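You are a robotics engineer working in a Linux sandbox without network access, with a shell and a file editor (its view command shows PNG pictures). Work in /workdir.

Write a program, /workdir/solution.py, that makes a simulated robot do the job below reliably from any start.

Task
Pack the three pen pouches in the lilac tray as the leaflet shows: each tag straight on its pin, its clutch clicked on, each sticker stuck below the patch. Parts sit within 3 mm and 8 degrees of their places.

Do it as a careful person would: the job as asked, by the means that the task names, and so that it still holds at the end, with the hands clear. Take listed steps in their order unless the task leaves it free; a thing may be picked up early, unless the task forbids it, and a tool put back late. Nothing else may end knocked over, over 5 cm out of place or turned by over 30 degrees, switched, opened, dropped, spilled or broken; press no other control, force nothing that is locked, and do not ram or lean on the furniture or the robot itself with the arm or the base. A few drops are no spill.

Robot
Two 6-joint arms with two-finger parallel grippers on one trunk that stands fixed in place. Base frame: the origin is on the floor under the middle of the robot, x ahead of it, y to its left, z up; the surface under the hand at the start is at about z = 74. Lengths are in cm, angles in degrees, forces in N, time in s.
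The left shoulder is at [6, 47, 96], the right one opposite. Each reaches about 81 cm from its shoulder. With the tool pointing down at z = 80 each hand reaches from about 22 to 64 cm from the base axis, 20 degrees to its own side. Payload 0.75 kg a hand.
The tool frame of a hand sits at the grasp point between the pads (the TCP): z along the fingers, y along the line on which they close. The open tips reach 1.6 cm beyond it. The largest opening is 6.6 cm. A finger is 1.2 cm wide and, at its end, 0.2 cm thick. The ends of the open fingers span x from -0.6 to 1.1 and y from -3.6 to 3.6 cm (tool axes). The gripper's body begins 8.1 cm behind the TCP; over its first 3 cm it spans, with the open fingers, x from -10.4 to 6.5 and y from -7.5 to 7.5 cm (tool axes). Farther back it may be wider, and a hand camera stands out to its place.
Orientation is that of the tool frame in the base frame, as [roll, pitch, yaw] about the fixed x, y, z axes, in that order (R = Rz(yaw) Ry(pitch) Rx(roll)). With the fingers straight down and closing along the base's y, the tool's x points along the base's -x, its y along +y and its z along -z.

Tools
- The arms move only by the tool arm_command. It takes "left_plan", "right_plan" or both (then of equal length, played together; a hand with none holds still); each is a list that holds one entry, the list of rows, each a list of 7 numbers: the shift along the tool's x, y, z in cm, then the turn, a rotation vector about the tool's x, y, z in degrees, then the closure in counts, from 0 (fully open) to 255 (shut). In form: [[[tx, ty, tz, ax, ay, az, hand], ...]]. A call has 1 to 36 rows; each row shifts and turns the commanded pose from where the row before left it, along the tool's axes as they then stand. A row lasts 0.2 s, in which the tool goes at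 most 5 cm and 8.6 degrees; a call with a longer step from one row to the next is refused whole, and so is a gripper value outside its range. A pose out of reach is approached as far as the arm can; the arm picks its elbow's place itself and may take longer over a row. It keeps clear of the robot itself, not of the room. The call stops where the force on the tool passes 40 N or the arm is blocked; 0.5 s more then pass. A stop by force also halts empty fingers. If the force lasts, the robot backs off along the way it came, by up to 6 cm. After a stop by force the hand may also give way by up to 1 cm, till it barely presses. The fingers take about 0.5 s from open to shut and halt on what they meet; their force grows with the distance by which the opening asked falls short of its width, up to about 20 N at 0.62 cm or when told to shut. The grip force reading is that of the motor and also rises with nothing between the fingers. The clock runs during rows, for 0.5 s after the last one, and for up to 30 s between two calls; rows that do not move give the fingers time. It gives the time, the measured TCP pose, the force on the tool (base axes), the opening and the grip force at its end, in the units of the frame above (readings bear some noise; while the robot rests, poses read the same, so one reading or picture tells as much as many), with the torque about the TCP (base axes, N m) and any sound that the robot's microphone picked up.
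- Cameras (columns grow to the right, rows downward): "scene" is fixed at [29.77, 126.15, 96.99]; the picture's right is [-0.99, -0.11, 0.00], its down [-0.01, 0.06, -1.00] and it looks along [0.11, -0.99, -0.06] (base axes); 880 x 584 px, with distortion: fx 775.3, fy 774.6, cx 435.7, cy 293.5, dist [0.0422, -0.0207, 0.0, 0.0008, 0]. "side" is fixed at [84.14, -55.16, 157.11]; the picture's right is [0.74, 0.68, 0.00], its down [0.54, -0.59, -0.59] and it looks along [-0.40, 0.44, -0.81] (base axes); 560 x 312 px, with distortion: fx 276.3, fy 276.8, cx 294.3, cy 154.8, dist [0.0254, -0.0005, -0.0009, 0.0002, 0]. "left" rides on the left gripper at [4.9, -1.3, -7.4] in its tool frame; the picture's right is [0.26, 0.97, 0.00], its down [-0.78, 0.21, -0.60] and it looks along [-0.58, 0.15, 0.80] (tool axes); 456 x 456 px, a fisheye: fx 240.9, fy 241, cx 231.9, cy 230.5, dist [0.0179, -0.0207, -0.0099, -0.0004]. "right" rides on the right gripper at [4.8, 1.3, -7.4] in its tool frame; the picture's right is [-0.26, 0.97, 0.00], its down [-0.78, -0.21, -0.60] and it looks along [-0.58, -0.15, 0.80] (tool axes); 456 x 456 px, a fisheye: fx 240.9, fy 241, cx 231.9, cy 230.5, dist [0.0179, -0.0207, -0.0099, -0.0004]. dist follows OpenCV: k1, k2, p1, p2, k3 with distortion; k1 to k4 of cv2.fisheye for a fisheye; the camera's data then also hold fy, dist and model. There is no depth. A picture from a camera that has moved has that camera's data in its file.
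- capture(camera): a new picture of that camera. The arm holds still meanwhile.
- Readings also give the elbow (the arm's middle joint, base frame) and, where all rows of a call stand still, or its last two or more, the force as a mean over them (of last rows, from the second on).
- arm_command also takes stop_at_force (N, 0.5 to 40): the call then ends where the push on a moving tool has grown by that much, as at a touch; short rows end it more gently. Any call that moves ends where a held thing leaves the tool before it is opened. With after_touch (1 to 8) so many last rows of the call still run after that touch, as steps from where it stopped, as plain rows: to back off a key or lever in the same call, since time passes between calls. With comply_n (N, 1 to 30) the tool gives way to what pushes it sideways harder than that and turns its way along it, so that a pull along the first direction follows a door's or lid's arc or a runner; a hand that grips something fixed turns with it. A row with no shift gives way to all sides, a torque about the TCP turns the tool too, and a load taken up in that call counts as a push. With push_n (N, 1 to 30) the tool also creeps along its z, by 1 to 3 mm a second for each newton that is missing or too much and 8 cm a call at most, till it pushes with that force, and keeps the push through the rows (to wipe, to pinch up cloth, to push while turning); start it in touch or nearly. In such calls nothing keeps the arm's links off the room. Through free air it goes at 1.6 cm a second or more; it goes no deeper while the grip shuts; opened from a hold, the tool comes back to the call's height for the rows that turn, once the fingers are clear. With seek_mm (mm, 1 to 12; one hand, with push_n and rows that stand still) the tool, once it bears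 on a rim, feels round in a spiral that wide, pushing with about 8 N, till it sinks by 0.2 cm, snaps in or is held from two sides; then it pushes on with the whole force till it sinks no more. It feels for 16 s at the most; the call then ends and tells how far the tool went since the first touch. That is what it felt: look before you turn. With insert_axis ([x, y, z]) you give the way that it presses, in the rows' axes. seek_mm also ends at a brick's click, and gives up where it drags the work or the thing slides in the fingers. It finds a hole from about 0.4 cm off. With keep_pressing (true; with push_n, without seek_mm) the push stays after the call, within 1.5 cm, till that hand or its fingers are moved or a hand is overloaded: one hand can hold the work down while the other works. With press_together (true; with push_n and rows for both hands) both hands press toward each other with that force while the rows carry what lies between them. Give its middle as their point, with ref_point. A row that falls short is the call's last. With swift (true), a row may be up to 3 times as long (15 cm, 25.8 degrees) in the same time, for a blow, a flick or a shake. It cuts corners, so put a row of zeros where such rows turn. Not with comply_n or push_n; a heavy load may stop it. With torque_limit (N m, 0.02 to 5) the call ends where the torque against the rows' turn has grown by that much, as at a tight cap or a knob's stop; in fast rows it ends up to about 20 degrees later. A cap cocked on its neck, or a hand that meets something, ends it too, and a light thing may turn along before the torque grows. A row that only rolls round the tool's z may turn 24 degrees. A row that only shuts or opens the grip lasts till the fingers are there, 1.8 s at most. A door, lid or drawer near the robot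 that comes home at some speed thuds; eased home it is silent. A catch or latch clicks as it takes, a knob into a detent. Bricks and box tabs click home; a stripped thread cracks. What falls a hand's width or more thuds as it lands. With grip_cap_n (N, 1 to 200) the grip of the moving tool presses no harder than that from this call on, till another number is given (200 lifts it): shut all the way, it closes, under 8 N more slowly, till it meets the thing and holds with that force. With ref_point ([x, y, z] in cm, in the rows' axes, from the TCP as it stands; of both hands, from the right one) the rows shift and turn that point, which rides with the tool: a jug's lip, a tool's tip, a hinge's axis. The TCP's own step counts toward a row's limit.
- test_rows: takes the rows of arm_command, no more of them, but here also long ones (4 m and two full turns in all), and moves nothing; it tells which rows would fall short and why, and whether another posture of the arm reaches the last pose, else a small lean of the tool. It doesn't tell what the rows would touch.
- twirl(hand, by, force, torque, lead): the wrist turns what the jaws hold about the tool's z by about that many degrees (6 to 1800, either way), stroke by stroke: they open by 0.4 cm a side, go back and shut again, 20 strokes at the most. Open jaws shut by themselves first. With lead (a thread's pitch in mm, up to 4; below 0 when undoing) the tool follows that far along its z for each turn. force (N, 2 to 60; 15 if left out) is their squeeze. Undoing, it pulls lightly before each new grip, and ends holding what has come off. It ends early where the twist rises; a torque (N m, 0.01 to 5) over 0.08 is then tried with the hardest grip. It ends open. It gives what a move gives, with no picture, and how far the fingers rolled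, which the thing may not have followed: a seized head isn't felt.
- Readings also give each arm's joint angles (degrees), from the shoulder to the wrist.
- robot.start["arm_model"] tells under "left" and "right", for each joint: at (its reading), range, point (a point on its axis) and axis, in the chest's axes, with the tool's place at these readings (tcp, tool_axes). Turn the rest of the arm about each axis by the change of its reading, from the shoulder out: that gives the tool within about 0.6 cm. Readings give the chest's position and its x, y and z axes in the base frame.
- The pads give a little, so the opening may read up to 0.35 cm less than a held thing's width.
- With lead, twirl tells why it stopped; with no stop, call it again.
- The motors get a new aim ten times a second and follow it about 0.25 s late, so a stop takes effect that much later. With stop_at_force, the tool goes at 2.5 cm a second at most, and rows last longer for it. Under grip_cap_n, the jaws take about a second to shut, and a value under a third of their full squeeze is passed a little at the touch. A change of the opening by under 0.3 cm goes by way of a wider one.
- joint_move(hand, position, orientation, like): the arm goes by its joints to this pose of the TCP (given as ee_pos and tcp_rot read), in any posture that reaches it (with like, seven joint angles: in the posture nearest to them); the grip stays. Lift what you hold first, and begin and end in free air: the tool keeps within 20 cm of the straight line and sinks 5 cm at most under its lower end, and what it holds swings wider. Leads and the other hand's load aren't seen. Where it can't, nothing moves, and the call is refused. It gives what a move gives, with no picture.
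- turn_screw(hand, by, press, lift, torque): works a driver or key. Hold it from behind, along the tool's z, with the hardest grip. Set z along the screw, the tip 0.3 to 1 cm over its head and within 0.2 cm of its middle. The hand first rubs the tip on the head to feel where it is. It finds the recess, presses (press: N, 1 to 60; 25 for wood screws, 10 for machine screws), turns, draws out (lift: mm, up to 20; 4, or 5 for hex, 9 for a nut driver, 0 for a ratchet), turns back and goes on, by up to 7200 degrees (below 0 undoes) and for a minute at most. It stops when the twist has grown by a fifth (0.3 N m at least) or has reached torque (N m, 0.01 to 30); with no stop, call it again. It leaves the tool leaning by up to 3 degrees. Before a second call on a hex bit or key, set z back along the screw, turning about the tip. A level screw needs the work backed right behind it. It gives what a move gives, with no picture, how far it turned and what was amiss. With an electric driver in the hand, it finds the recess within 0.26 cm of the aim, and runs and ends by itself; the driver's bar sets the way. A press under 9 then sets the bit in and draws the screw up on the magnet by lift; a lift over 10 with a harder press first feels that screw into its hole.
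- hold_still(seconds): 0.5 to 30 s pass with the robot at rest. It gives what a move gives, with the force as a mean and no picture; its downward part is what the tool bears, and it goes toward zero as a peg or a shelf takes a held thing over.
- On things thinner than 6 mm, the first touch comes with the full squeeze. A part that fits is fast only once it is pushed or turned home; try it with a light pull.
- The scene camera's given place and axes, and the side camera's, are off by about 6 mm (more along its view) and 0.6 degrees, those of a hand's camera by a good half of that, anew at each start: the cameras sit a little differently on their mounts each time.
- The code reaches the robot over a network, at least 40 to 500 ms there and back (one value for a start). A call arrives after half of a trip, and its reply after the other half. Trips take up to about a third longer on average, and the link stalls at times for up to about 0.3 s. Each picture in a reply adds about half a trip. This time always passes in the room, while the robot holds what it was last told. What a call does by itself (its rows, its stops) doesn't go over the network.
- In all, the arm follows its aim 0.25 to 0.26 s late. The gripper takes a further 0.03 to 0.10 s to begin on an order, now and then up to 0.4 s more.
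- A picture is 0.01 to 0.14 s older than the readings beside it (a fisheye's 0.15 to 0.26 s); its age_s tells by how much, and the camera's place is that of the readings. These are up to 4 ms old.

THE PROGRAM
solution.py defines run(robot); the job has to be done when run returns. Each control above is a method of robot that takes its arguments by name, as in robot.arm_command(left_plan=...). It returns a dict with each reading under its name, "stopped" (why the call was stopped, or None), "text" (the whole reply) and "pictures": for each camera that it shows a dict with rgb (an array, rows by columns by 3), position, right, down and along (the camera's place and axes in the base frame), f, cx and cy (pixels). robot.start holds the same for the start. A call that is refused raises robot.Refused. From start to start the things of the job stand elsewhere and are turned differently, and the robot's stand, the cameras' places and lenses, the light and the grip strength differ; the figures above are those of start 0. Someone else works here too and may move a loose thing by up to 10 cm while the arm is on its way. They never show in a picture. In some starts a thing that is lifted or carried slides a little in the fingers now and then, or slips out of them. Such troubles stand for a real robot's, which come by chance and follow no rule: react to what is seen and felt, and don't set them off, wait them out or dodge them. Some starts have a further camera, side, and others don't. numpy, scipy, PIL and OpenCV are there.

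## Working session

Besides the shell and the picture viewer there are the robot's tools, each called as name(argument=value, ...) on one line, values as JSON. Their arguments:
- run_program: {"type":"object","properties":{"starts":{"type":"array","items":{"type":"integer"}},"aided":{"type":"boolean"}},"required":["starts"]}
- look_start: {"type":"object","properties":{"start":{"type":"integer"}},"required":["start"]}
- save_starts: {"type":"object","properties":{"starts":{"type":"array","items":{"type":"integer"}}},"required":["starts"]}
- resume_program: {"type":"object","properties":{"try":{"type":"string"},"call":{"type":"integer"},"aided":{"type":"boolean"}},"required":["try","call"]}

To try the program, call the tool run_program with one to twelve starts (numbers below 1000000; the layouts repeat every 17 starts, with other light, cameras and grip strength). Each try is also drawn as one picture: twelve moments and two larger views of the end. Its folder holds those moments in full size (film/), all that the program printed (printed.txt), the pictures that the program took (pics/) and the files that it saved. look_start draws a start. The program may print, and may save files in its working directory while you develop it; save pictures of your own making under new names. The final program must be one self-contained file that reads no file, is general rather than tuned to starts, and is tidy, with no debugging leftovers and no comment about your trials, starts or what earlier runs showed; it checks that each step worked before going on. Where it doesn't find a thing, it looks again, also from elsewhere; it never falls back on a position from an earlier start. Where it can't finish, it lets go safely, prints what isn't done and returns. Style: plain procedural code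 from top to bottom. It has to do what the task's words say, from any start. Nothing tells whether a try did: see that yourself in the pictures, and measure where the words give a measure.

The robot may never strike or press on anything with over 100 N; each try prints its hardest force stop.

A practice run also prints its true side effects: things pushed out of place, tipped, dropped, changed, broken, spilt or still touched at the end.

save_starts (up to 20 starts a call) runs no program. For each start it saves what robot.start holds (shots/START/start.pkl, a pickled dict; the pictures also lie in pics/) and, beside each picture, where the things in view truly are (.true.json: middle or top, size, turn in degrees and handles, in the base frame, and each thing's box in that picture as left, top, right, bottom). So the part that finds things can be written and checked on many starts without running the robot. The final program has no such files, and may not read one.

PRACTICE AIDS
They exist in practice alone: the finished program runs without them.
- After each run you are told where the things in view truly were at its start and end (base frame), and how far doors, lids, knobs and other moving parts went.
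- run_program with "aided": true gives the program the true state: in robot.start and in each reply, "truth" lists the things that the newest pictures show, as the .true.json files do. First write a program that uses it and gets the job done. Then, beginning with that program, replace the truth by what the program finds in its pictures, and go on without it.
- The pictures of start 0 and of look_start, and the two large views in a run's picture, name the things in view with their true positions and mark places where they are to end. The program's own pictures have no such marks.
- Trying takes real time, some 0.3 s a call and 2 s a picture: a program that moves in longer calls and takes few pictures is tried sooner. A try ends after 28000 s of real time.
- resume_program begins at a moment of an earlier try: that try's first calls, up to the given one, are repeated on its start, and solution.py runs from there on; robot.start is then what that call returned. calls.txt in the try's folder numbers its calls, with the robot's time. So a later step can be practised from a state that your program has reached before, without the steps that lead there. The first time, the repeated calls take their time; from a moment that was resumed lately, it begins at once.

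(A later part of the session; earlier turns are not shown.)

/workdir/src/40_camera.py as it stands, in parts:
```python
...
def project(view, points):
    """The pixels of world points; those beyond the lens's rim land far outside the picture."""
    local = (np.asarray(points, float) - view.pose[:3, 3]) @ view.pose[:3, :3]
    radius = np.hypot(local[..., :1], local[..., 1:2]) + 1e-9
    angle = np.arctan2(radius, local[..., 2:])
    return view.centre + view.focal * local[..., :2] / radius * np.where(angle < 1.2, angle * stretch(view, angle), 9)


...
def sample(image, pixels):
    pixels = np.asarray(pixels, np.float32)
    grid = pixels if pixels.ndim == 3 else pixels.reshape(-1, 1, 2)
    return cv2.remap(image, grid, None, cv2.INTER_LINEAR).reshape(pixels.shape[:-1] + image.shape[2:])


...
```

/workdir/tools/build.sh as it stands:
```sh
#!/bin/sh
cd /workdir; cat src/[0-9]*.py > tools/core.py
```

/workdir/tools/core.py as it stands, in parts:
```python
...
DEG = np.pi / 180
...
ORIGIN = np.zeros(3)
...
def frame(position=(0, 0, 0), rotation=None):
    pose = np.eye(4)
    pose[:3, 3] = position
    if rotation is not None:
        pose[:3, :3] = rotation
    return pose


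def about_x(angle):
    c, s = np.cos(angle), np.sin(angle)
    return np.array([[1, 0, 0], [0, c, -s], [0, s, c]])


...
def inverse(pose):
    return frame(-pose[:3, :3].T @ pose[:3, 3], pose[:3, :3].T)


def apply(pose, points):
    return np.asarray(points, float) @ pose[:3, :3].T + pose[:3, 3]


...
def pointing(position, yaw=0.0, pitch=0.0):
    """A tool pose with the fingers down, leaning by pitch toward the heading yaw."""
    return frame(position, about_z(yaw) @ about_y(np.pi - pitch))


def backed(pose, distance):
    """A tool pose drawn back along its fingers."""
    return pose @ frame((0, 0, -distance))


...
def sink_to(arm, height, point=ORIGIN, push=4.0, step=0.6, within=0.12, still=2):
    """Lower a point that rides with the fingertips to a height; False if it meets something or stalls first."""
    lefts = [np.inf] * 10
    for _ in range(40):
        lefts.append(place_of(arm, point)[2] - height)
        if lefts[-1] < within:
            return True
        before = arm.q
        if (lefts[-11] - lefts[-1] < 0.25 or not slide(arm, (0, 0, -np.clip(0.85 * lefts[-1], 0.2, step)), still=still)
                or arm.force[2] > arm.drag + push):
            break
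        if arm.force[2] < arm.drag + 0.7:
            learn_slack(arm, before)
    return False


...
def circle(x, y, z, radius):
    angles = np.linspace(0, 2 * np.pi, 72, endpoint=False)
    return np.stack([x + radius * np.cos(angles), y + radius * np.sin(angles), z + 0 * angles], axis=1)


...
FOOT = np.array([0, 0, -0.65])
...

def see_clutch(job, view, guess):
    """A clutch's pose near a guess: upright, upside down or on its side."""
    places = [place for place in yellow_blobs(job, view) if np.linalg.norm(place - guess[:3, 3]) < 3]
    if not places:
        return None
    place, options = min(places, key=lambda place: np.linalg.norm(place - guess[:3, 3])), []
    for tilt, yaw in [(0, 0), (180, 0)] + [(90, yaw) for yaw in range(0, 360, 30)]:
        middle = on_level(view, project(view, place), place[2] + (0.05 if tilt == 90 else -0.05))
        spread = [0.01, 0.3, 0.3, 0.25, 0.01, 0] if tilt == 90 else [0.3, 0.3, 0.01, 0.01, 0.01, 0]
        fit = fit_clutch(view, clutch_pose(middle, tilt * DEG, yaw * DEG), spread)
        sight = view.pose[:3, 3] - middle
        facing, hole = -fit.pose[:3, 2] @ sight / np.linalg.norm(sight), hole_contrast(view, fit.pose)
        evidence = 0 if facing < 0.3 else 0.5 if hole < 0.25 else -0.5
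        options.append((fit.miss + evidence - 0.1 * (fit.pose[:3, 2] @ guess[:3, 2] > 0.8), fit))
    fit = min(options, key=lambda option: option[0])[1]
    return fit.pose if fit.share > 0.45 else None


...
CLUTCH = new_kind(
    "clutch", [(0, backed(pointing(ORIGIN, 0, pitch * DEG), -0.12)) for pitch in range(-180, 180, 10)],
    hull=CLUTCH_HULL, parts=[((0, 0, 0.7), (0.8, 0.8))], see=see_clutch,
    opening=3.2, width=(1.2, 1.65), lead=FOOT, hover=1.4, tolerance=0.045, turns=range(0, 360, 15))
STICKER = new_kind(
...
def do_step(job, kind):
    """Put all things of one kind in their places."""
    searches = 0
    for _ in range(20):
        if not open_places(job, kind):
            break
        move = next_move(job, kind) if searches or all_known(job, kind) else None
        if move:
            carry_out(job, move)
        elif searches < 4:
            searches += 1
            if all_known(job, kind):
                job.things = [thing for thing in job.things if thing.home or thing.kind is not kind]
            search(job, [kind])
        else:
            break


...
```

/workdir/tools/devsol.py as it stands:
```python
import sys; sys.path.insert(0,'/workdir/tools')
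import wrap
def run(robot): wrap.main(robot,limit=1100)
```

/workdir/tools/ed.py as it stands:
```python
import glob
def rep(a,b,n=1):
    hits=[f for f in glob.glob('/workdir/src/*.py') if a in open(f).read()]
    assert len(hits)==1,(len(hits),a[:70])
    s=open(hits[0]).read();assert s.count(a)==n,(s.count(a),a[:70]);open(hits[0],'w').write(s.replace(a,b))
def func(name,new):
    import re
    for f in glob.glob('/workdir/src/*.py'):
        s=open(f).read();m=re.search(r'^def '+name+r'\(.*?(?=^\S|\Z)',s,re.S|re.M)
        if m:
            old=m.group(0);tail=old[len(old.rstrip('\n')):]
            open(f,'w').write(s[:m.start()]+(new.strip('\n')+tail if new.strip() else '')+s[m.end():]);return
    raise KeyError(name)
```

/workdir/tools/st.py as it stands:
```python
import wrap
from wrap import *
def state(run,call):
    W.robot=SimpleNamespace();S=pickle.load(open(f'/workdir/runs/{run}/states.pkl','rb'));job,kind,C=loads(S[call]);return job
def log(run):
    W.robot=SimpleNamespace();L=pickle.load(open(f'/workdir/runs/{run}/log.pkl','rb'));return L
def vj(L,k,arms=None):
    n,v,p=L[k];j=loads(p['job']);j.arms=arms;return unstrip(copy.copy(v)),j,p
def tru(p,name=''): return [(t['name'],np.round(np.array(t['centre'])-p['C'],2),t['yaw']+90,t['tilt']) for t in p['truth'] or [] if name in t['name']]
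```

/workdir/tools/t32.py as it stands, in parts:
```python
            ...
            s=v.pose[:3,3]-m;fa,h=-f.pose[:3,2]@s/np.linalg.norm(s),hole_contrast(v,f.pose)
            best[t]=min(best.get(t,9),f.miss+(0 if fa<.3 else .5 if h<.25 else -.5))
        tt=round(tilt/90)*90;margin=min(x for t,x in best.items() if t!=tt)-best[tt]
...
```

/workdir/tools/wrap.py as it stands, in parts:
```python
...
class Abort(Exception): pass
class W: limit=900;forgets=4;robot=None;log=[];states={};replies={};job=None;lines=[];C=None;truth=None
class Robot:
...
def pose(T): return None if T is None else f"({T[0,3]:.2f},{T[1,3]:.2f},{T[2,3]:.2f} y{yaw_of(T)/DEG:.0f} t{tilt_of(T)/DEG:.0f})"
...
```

View /workdir/v/a.png

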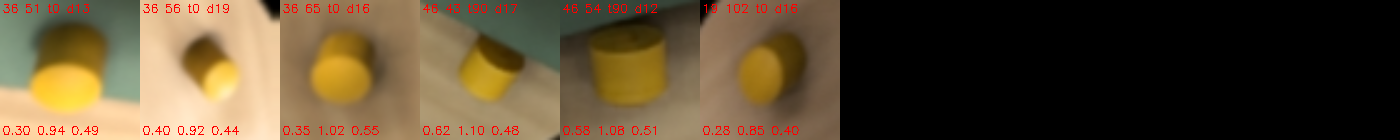

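```bash
cd /workdir && cat > /tmp/e6.py <<'E'
import sys; sys.path.insert(0,'/workdir/tools')
from ed import *
rep('''def see_clutch(job''','''def rim_contrast(view, pose):
    """How much the brightness changes where a clutch's side meets the end that faces the camera."""
    eye = apply(inverse(pose), view.pose[:3, 3])
    rim, inward = (0.45, -1) if eye[2] > 0 else (FOOT[2], 1)
    near = circle(0, 0, 0, 1) @ eye > 0.7 * np.hypot(*eye[:2])
    end, side = (np.log(sample(view.green, project(view, apply(pose, points[near]))) + 3)
                 for points in (circle(0, 0, rim + 0.08 * (eye[2] > 0), 0.55), circle(0, 0, rim + 0.25 * inward, 0.75)))
    return min(abs(np.median(end - side)), 0.8)


def see_clutch(job''')
rep('''        options.append((fit.miss + evidence - 0.1 * (fit.pose[:3, 2] @ guess[:3, 2] > 0.8), fit))''','''        options.append((fit.miss + evidence - 0.3 * rim_contrast(view, fit.pose) - 0.05 * (fit.pose[:3, 2] @ guess[:3, 2] > 0.8), fit))''')
E
python3 /tmp/e6.py && sh tools/build.sh; cd tools; sed -i 's/f.miss+(0 if/f.miss-.3*rim_contrast(v,f.pose)+(0 if/' t32.py; python3 t32.py 044_start36 044_start39 044_start44 044_start46 041_start19 041_start23; cd ..; python3 tools/t25.py 4 5 10 12 | cut -c1-250
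```

```text
0.29 0.17 0.55 0.52 0.59 0.38 0.48 0.70 0.38 0.58 0.75 0.92 0.77 0.50 0.68 0.35 0.56 0.55 0.53 0.30 0.48 0.26 0.71 0.72 0.61 0.61 0.14 0.51 0.07 0.57 0.41 1.01 0.65 0.59 0.61 0.81 0.50 0.51 0.54 0.47 0.41 0.24 0.61 0.57 0.54 == 4
   pou l17:y6p10>y-0p10@(-8,42) l12:y-0p-30>y180p-30@(0,0) r1:y-0p30>y-0p30=red l5:y-1p40>y-0p40=blu l2:y179p20>y-0p20=bla 4s
   tag r10:y51p20>y91p20@(-5,0) l3:y-12p30>y-51p30=bla r3:y51p35>y51p35=blu r2:y51p20>y51p20=red 5s
   clu r6:y14p0>y45p0@(-16,-8) l1:y-60p30>y-45p30=bla r3:y44p40>y45p40=blu 6s
   sti r3:y30p30>y30p30=bla r1:y10p15>y10p15=blu r1:y-0p5>y-0p5=red 6s
== 5
   pou l3:y-6p20>y-0p20=red l0:y-1p10>y-0p10=blu l0:y4p0>y-0p0=bla 0s
   tag l8:y-51p35>y-51p35=bla r2:y51p25>y51p25=blu r2:y51p10>y51p10=red 3s
   clu r5:y149p40>y45p40=bla r18:y104p40>y-90p-30@(-1,-25) r9:y-90p40>y-0p-30@(-1,-25) r2:y105p30>y45p30=blu r17:y-76p-30>y-90p40@(-1,-25) r8:y-90p-30>y-90p40@(-1,-25) r0:y30p10>y45p10=red 21s
   sti r3:y50p25>y50p25=bla r1:y10p10>y10p10=blu r1:y-0p5>y-0p5=red 22s
== 10
   pou r2:y-153p-20>y-0p-20=red r0:y35p10>y-0p10=blu l5:y-5p10>y-0p10@(-3,28) r0:y-0p10>y-0p10=bla 2s
   tag r2:y51p5>y51p5=bla r2:y51p5>y51p5=blu r2:y51p0>y51p0=red 3s
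   clu r0:y44p0>y45p0=bla r1:y-1p10>y45p10=blu r15:y-1p-30>y-90p40@(4,-25) r8:y-90p-30>y-90p40@(4,-25) r0:y-15p0>y45p0=red 8s
   sti r1:y-0p5>y-0p5=bla r1:y-0p5>y-0p5=blu r1:y-0p5>y-0p5=red 9s
== 12
   pou l6:y-0p10>y-0p10@(0,8) r1:y-0p10>y-0p10=red l5:y-1p30>y-0p30=blu l1:y33p10>y-0p10=bla 2s
   tag r2:y51p20>y51p20=bla r2:y51p5>y51p5=blu r2:y51p5>y51p5=red 2s
   clu r1:y74p20>y45p20=bla r2:y-1p-10>y150p-10=blu NONE 5s
   sti r1:y-0p5>y-0p5=bla r1:y-0p5>y-0p5=blu r1:y-0p5>y-0p5=red 6s
```

```bash
cd /workdir && cat > /tmp/e7.py <<'E'
import sys; sys.path.insert(0,'/workdir/tools')
from ed import *
rep('''-0.12)) for pitch in range(-180, 180, 10)],''','''-0.12)) for pitch in range(-180, 180, 10)]
    + [(3, frame(rotation=about_x(roll * DEG)) @ backed(pointing(ORIGIN), -0.12)) for roll in (90, -90)],''')
rep("opening=3.2, width=(1.2, 1.65)","opening=2.7, width=(1.1, 1.65)")
rep("    for _ in range(20):\n        if not open_places","    for _ in range(40):\n        if not open_places")
E
python3 /tmp/e7.py && sh tools/build.sh; sed -i 's/forgets=4/forgets=8/' tools/wrap.py; python3 tools/t25.py 12 | cut -c1-250; cp tools/devsol.py solution.py
```

```text
== 12
   pou l6:y-0p10>y-0p10@(0,8) r1:y-0p10>y-0p10=red l5:y-1p30>y-0p30=blu l1:y33p10>y-0p10=bla 2s
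   tag r2:y51p20>y51p20=bla r2:y51p5>y51p5=blu r2:y51p5>y51p5=red 2s
   clu r1:y74p20>y45p20=bla r2:y-1p-10>y150p-10=blu r13:y29p20>y-0p0@(-1,-25) r7:y-0p-30>y-90p40@(4,-25) r0:y15p10>y45p10=red 7s
   sti r1:y-0p5>y-0p5=bla r1:y-0p5>y-0p5=blu r1:y-0p5>y-0p5=red 7s
```

run_program(starts=[39,61,63,38], aided=true)

```text
start 39: the program ran to its end; ended at 1405 s after 619 calls; force stops 0; side effects: none; picture: runs/047_start39/film.png
truly, at the start (base frame, cm): black pen pouch middle [32.4, 28.8, 77.0], turned -86.0 degrees; small hang tag middle [35.9, -16.5, 76.2], turned -87.0 degrees; domed sticker middle [35.9, -31.1, 76.3], turned -90.0 degrees; blue pen pouch middle [42.5, 20.5, 77.0], turned -91.0 degrees; small hang tag middle [42.5, -16.5, 76.2], turned -94.0 degrees; domed sticker middle [42.5, -31.1, 76.3], turned -90.0 degrees; red pen pouch middle [52.5, 35.9, 77.0], turned -96.0 degrees; small hang tag middle [49.1, -16.5, 76.2], turned -88.0 degrees; domed sticker middle [49.1, -31.1, 76.3], turned -90.0 degrees; pin clutch middle [33.2, -45.7, 74.6], turned 136.0 degrees; pin clutch middle [27.8, -5.6, 74.6], turned 76.0 degrees; lilac packing tray middle [43.3, 2.5, 75.7], turned -90.0 degrees; green work board middle [42.5, 2.5, 75.0], turned -90.0 degrees
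truly, at the end (base frame, cm): black pen pouch middle [43.5, 10.2, 77.4], turned -90.0 degrees; small hang tag middle [48.4, -5.7, 78.6], turned -87.0 degrees; domed sticker middle [38.3, -5.7, 78.6], turned -90.0 degrees; blue pen pouch middle [43.5, 2.2, 77.4], turned -90.0 degrees; small hang tag middle [48.5, 2.1, 78.6], turned -84.0 degrees; domed sticker middle [38.4, 2.2, 78.6], turned -89.0 degrees; red pen pouch middle [43.4, -5.6, 77.4], turned -90.0 degrees; small hang tag middle [48.4, 10.2, 78.6], turned -89.0 degrees; domed sticker middle [38.5, 10.4, 78.6], turned -91.0 degrees; pin clutch middle [49.8, 2.2, 79.3], turned -36.0 degrees; pin clutch middle [49.7, 10.2, 79.3], turned -178.0 degrees; pin clutch middle [49.7, -5.7, 79.3], turned -50.0 degrees
calls 619 views 91 real 929 cpu 48 home 12

start 61: the program ran to its end; ended at 1320 s after 550 calls; force stops 0; side effects: none; picture: runs/047_start61/film.png
truly, at the start (base frame, cm): black pen pouch middle [52.2, 19.4, 76.1], turned -95.0 degrees; small hang tag middle [35.9, -46.5, 76.2], turned -87.0 degrees; domed sticker middle [35.9, -61.1, 76.3], turned -90.0 degrees; blue pen pouch middle [30.7, -4.8, 77.0], turned -55.0 degrees; small hang tag middle [42.5, -46.5, 76.2], turned -94.0 degrees; domed sticker middle [42.5, -61.1, 76.3], turned -90.0 degrees; red pen pouch middle [50.2, 0.8, 77.0], turned 117.0 degrees; small hang tag middle [49.1, -46.5, 76.2], turned -88.0 degrees; domed sticker middle [49.1, -61.1, 76.3], turned -90.0 degrees; pin clutch middle [27.9, -26.3, 74.6], turned 157.0 degrees; pin clutch middle [55.5, -56.4, 74.6], turned 23.0 degrees; pin clutch middle [41.8, -69.6, 74.6], turned -98.0 degrees; lilac packing tray middle [43.3,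 -27.5, 75.7], turned -90.0 degrees; green work board middle [42.5, -27.5, 75.0], turned -90.0 degrees
truly, at the end (base frame, cm): black pen pouch middle [43.3, -19.3, 77.4], turned -90.0 degrees; small hang tag middle [48.3, -35.3, 78.6], turned -90.0 degrees; domed sticker middle [38.2, -35.4, 78.6], turned -90.0 degrees; blue pen pouch middle [43.3, -27.6, 77.4], turned -90.0 degrees; small hang tag middle [48.3, -19.3, 78.6], turned -91.0 degrees; domed sticker middle [38.2, -27.6, 78.7], turned -90.0 degrees; red pen pouch middle [43.3, -35.3, 77.4], turned -90.0 degrees; small hang tag middle [48.2, -27.7, 78.6], turned -89.0 degrees; domed sticker middle [38.2, -19.4, 78.6], turned -90.0 degrees; pin clutch middle [49.6, -19.3, 79.3], turned 157.0 degrees; pin clutch middle [49.5, -27.6, 79.3], turned 69.0 degrees; pin clutch middle [49.6, -35.3, 79.3], turned -93.0 degrees; green work board middle [42.3, -27.5, 75.0], turned -90.0 degrees; lilac packing tray middle [43.2, -27.5, 75.7], turned -90.0 degrees
calls 550 views 85 real 841 cpu 28 home 12

start 63: the program ran to its end; ended at 1531 s after 578 calls; force stops 0; side effects: none; picture: runs/047_start63/film.png
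truly, at the start (base frame, cm): black pen pouch middle [33.7, 22.7, 77.0], turned -57.0 degrees; small hang tag middle [35.9, -26.5, 76.2], turned -87.0 degrees; domed sticker middle [35.9, -41.1, 76.3], turned -90.0 degrees; blue pen pouch middle [42.5, 10.5, 77.0], turned -91.0 degrees; small hang tag middle [42.5, -26.5, 76.2], turned -94.0 degrees; domed sticker middle [42.5, -41.1, 76.3], turned -90.0 degrees; red pen pouch middle [52.3, 26.0, 77.0], turned -90.0 degrees; small hang tag middle [49.1, -26.5, 76.2], turned -88.0 degrees; domed sticker middle [49.1, -41.1, 76.3], turned -90.0 degrees; pin clutch middle [57.5, -13.5, 74.6], turned -37.0 degrees; pin clutch middle [31.0, -41.1, 75.5], turned 140.0 degrees; pin clutch middle [55.5, -32.0, 74.7], turned 77.0 degrees; lilac packing tray middle [43.3, -7.5, 75.7], turned -90.0 degrees; green work board middle [42.5, -7.5, 75.0], turned -90.0 degrees
truly, at the end (base frame, cm): black pen pouch middle [43.5, 0.7, 77.4], turned -90.0 degrees; small hang tag middle [48.5, -15.7, 78.6], turned -89.0 degrees; domed sticker middle [38.6, -15.4, 78.6], turned -90.0 degrees; blue pen pouch middle [43.5, -7.4, 77.4], turned -90.0 degrees; small hang tag middle [48.5, 0.7, 78.6], turned -89.0 degrees; domed sticker middle [38.5, -7.3, 78.6], turned -89.0 degrees; red pen pouch middle [43.5, -15.6, 77.4], turned -90.0 degrees; small hang tag middle [48.4, -7.4, 78.6], turned -89.0 degrees; domed sticker middle [38.4, 0.5, 78.6], turned -90.0 degrees; pin clutch middle [63.5, -11.0, 74.6], turned -38.0 degrees; pin clutch middle [49.7, 0.7, 79.3], turned 20.0 degrees; pin clutch middle [49.7, -7.4, 79.3], turned -74.0 degrees
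Not done: the red pouch's clutch isn't in its place.
calls 578 views 94 real 983 cpu 38 home 11

start 38: the program ran to its end; ended at 1680 s after 651 calls; force stops 0; side effects: none; picture: runs/047_start38/film.png
truly, at the start (base frame, cm): black pen pouch middle [49.5, 26.7, 77.0], turned 89.0 degrees; small hang tag middle [45.9, -21.5, 76.2], turned -87.0 degrees; domed sticker middle [45.9, -36.1, 76.3], turned -90.0 degrees; blue pen pouch middle [52.5, 15.5, 77.0], turned -91.0 degrees; small hang tag middle [52.5, -21.5, 76.2], turned -94.0 degrees; domed sticker middle [52.5, -36.1, 76.3], turned -90.0 degrees; red pen pouch middle [58.0, 35.5, 77.0], turned 96.0 degrees; small hang tag middle [59.1, -21.5, 76.2], turned -88.0 degrees; domed sticker middle [59.1, -36.1, 76.3], turned -90.0 degrees; pin clutch middle [37.0, -36.5, 74.6], turned -52.0 degrees; pin clutch middle [67.0, -16.3, 74.6], turned -14.0 degrees; pin clutch middle [48.3, -42.3, 74.6], turned -123.0 degrees; lilac packing tray middle [53.3, -2.5, 75.7], turned -90.0 degrees; green work board middle [52.5, -2.5, 75.0], turned -90.0 degrees
truly, at the end (base frame, cm): black pen pouch middle [53.5, 5.5, 77.4], turned -90.0 degrees; small hang tag middle [58.2, -10.6, 78.6], turned -87.0 degrees; domed sticker middle [48.6, -2.6, 78.6], turned -87.0 degrees; blue pen pouch middle [53.5, -2.6, 77.4], turned -90.0 degrees; small hang tag middle [58.5, -2.8, 78.6], turned -86.0 degrees; domed sticker middle [48.4, 5.6, 78.6], turned -90.0 degrees; red pen pouch middle [53.3, -10.5, 77.4], turned -90.0 degrees; small hang tag middle [58.4, 5.5, 78.6], turned -90.0 degrees; domed sticker middle [59.1, -36.1, 76.3], turned -90.0 degrees; pin clutch middle [59.7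, 5.4, 79.3], turned -7.0 degrees; pin clutch middle [59.8, -2.6, 79.3], turned 1.0 degrees; pin clutch middle [59.5, -10.6, 79.3], turned -153.0 degrees
Not done: the red pouch's sticker isn't in its place.
calls 651 views 140 real 1100 cpu 105 home 11
```

```bash
cd /workdir && ls && wc -l src/*.py && python3 tools/brief.py 047_start39 047_start61 047_start63 047_start38 2>&1 | head -150
```

```text
pics
runs
shots
solution.py
src
start0
tools
v
   20 src/00_head.py
   86 src/10_frames.py
  134 src/20_arm.py
  134 src/30_motion.py
   87 src/40_camera.py
   95 src/45_edges.py
   54 src/48_fingers.py
  144 src/49_room.py
  108 src/50_tray.py
  254 src/60_things.py
   46 src/70_kinds.py
  114 src/75_scene.py
  160 src/80_plan.py
  330 src/85_handle.py
 1766 total
== 047_start39
 [search 57: 12]
57 pouch l (9,33,1) y-6p20>red y-0p20 ok(.00,.05,-.05 y-0 t0)
83 pouch l (-0,18,1) y-1p10>blue y-0p10 ok(.01,-.10,.07 y0 t0)
106 pouch l (-10,26,1) y4p0>black y0p0 ok(-.09,.07,.00 y-0 t0)
129 review 
129 tag r (5,-19,-0) y51p45>black y51p45 ok(.12,.03,-.03 y0 t0)
156 tag r (-0,-19,-0) y46p25>blue y51p25 ok(.08,.02,-.03 y3 t0)
187 tag r (-7,-19,-0) y50p10>red y51p10 ok(.08,-.06,-.03 y1 t0)
211 review 
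211 clutch l (-15,-8,-1) y-45p0>black y-46p0 SEEN-NO PICK-NO 2.66
215 clutch r (7,-42,-1) y105p40>black y44p40 SEEN-NO PICK-NO 2.7
219 clutch r (-10,-48,-1) y-0p0>stage y45p0
241 clutch l (-15,-2,-1) y-45p0>black y-46p0 !snap@268
270 clutch r (7,-42,-1) y105p41>stage y-90p-30 shift(-0.1,-0.0,-0.0 y-0 t5)
293 clutch r (-0,-25,-0) y-90p40>stage y-0p-30 shift(-0.0,-0.0,-0.4 y0 t0)
316 clutch r (-0,-25,-0) y105p30>blue y45p30 !snap@341
343 clutch r (-15,-8,-1) y-75p-30>stage y-90p40
365 clutch r (-0,-25,-0) y-90p-30>stage y-90p40
386 clutch r (-0,-25,-0) y30p10>red y45p10 !snap@415
417 review  ok(.10,-.05,-.07 y1 t0) ok(.09,.03,-.06 y3 t0) ok(.08,-.04,-.06 y1 t0)
426 sticker r (5,-33,-0) y40p25>black y39p25 ok(.13,.13,-.03 y-0 t0)
471 sticker r (-0,-33,-0) y-0p15>blue y0p15 BAD(-.13,-.40,-.06 y1 t0)
512 sticker l (-5,-0,2) y-8p5>blue y-10p5 ok(.03,-.00,-.09 y1 t0)
560 sticker r (-7,-33,-0) y-0p5>red y-0p5 ok(-.07,-.04,-.02 y0 t0)
603 review  ok(.09,-.04,-.04 y2 t0) ok(.07,-.12,-.02 y5 t0) ok(.06,-.09,-.09 y1 t0) ok(-.06,-.05,-.05 y-0 t0) ok(.03,-.03,-.14 y0 t0) ok(.17,.10,-.19 y0 t0)
== 047_start61
 [search 58: 12]
58 pouch r (6,28,1) y-153p-20>red y-0p-20 ok(.00,.02,-.02 y0 t0)
85 pouch r (-12,22,1) y35p10>blue y-0p10 ok(.02,-.08,.05 y0 t0)
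108 pouch l (8,46,0) y-5p10>stage y-0p10
134 pouch r (-3,27,1) y-0p10>black y0p10 ok(-.01,-.04,.05 y-0 t0)
158 review 
158 tag r (-0,-18,-0) y46p5>black y51p5 ok(.10,-.06,-.05 y2 t0)
185 tag r (5,-18,-0) y50p5>blue y52p5 ok(.09,-.06,-.06 y1 t0)
211 tag r (-7,-18,-0) y51p0>red y51p0 ok(.06,-.06,-.05 y1 t0)
237 review 
237 clutch r (-1,-42,-1) y-0p0>black y45p0 SEEN-NO PICK-NO 2.64
240 clutch r (-15,1,-1) y45p0>black y45p0 !snap@268
270 clutch r (12,-28,-1) y-0p10>blue y45p10 !snap@298
300 clutch r (-1,-42,-1) y-0p-30>stage y-90p40
320 clutch r (4,-25,-0) y-90p-30>stage y-90p40 shift(-0.1,0.0,0.1 y0 t5)
341 clutch r (4,-25,-0) y-15p0>red y45p0 !snap@367
369 review  ok(.08,-.08,-.10 y1 t0) ok(.10,-.07,-.13 y2 t0) ok(.10,-.03,-.16 y3 t0)
376 sticker r (5,-33,-0) y-0p5>black y-1p5 ok(.04,-.11,-.16 y-0 t0)
418 sticker r (-0,-33,-0) y-0p5>blue y-0p5 ok(.09,-.02,-.12 y1 t0)
456 sticker r (-7,-33,-0) y-0p5>red y-1p5 shift(-0.1,-0.0,0.0 y-8 t0) BAD(.05,.32,-.15 y1 t0)
495 sticker r (-5,-7,2) y1p5>red y-0p5 ok(-.00,-.04,-.09 y1 t0)
536 review  ok(.08,.02,-.10 y-0 t0) ok(.08,-.07,-.12 y2 t0) ok(.08,.04,-.14 y-0 t0) ok(.04,-.03,-.32 y0 t0) ok(.10,.01,-.27 y0 t0) ok(.02,-.08,-.21 y0 t0)
== 047_start63
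 [search 55: 12]
55 pouch l (8,33,1) y-0p10>stage y-0p10
76 pouch r (-0,8,2) y0p10>red y0p10 ok(.01,-.00,.09 y0 t0)
103 pouch l (-0,18,1) y-1p30>blue y0p30 unseen ok(.13,-.09,-.04 y-0 t0)
133 pouch l (-9,30,1) y33p10>black y0p10 !left-tool@143 FORGET [search 147: 3]
147 pouch l (-8,29,1) y32p10>black y0p10 ok(-.15,.08,.09 y-0 t0)
173 review 
173 tag r (-0,-19,-0) y45p20>black y51p20 x ok(.07,.02,-.02 y0 t0)
217 tag r (-7,-19,-0) y52p5>blue y51p5 PICK-NO 6.6
225 tag r (5,-19,-0) y52p5>blue y51p5 ok(.01,-.04,-.03 y1 t0)
253 tag r (-7,-18,-0) y54p-10>red y51p-10 ok(-.00,-.04,-.02 y0 t0)
285 review 
285 clutch r (14,-6,-1) y75p20>black y45p20 PICK-NO 2.69
298 clutch r (12,-24,-1) y-0p20>black y45p20 SEEN-NO PICK-NO 2.69
300 clutch r (-12,-33,-0) y165p20>black y45p20 !snap@325
327 clutch r (14,-5,-1) y60p20>blue y45p20 FORGET SEEN-NO PICK-NO 2.68
331 clutch r (11,-24,-1) y-12p10>stage y90p10
356 clutch r (4,-25,-0) y-90p-30>stage y-90p40 SEEN-NO PICK-NO 2.68
358 clutch r (4,-24,-0) y-90p41>stage y-0p-30 shift(-0.2,-0.0,-0.3 y-0 t0)
381 clutch r (-0,-25,-0) y15p10>blue y45p10 x !snap@424
426 clutch none [search 429: 3]
429 clutch none [search 431: 3]
431 clutch none [search 433: 3]
433 clutch none [search 435: 3]
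435 clutch none
435 review  ok(.01,-.03,-.06 y0 t0) ok(.05,-.04,-.06 y1 t0) ok(.08,.03,-.02 y0 t0)
441 sticker r (5,-33,-0) y-0p5>black y0p5 ok(.03,-.17,-.04 y0 t0)
482 sticker r (-0,-33,-0) y0p5>blue y-0p5 ok(.11,.06,-.05 y1 t0)
524 sticker r (-7,-33,-0) y0p5>red y0p5 ok(.14,.12,-.01 y1 t0)
564 review  ok(.04,-.10,-.08 y1 t0) ok(.06,.04,-.06 y1 t0) ok(.07,.03,-.01 y0 t0) ok(.12,.13,-.03 y1 t0) ok(.07,.06,.01 y1 t0) ok(.02,-.18,-.02 y0 t0)
== 047_start38
 [search 55: 13]
55 pouch l (4,38,1) y5p10>stage y-0p10
80 pouch l (-8,42,0) y-0p-30>stage y180p-30
102 pouch r (-0,0,1) y0p20>red y0p20 ok(.06,-.02,.00 y0 t0)
128 pouch l (-0,18,1) y-2p40>blue y0p40 ok(-.10,-.07,-.01 y0 t0)
154 pouch l (-3,29,1) y180p20>black y-0p20 ok(-.08,-.08,.01 y-0 t0)
180 review 
180 tag r (5,-19,-0) y52p45>black y51p45 ok(.13,.01,-.02 y0 t0)
205 tag r (-0,-19,-0) y46p30>blue y52p30 ok(.10,-.05,-.03 y0 t0)
233 tag r (-7,-19,-0) y52p20>red y52p20 ok(.03,-.03,-.02 y3 t0)
262 review 
262 clutch r (-16,-33,-1) y15p0>stage y45p0
287 clutch l (-15,-7,-1) y-60p30>black y-45p30 !snap@315
317 clutch r (13,-13,-1) y30p30>blue y45p30 !snap@347
349 clutch r (-4,-39,-1) y60p20>red y45p20 PICK-NO 2.73
359 clutch r (-5,-39,-1) y75p20>red y45p20 !snap@390
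392 review  ok(.06,-.04,-.07 y3 t0) ok(.11,-.05,-.04 y0 t0) ok(.14,-.09,-.07 y0 t0)
401 sticker r (-0,-33,-0) y40p25>black y39p25 ok(-.01,.02,.00 y0 t0)
449 sticker r (-7,-33,-0) y-0p15>blue y0p15 ok(.17,-.02,-.00 y3 t0)
495 sticker none [search 514: 3]
514 sticker none [search 532: 3]
532 sticker none [search 550: 3]
550 sticker none [search 568: 3]
568 sticker none
568 review  ok(.04,-.03,-.05 y3 t0) ok(.10,-.13,-.03 y4 t0) ok(.04,.02,-.05 y1 t0) ok(.18,-.01,-.01 y3 t0) ok(.01,.05,-.01 y0 t0)
579 sticker none [search 596: 3]
596 sticker none [search 614: 3]
614 sticker none [search 632: 3]
632 sticker none [search 650: 3]
650 sticker none
```

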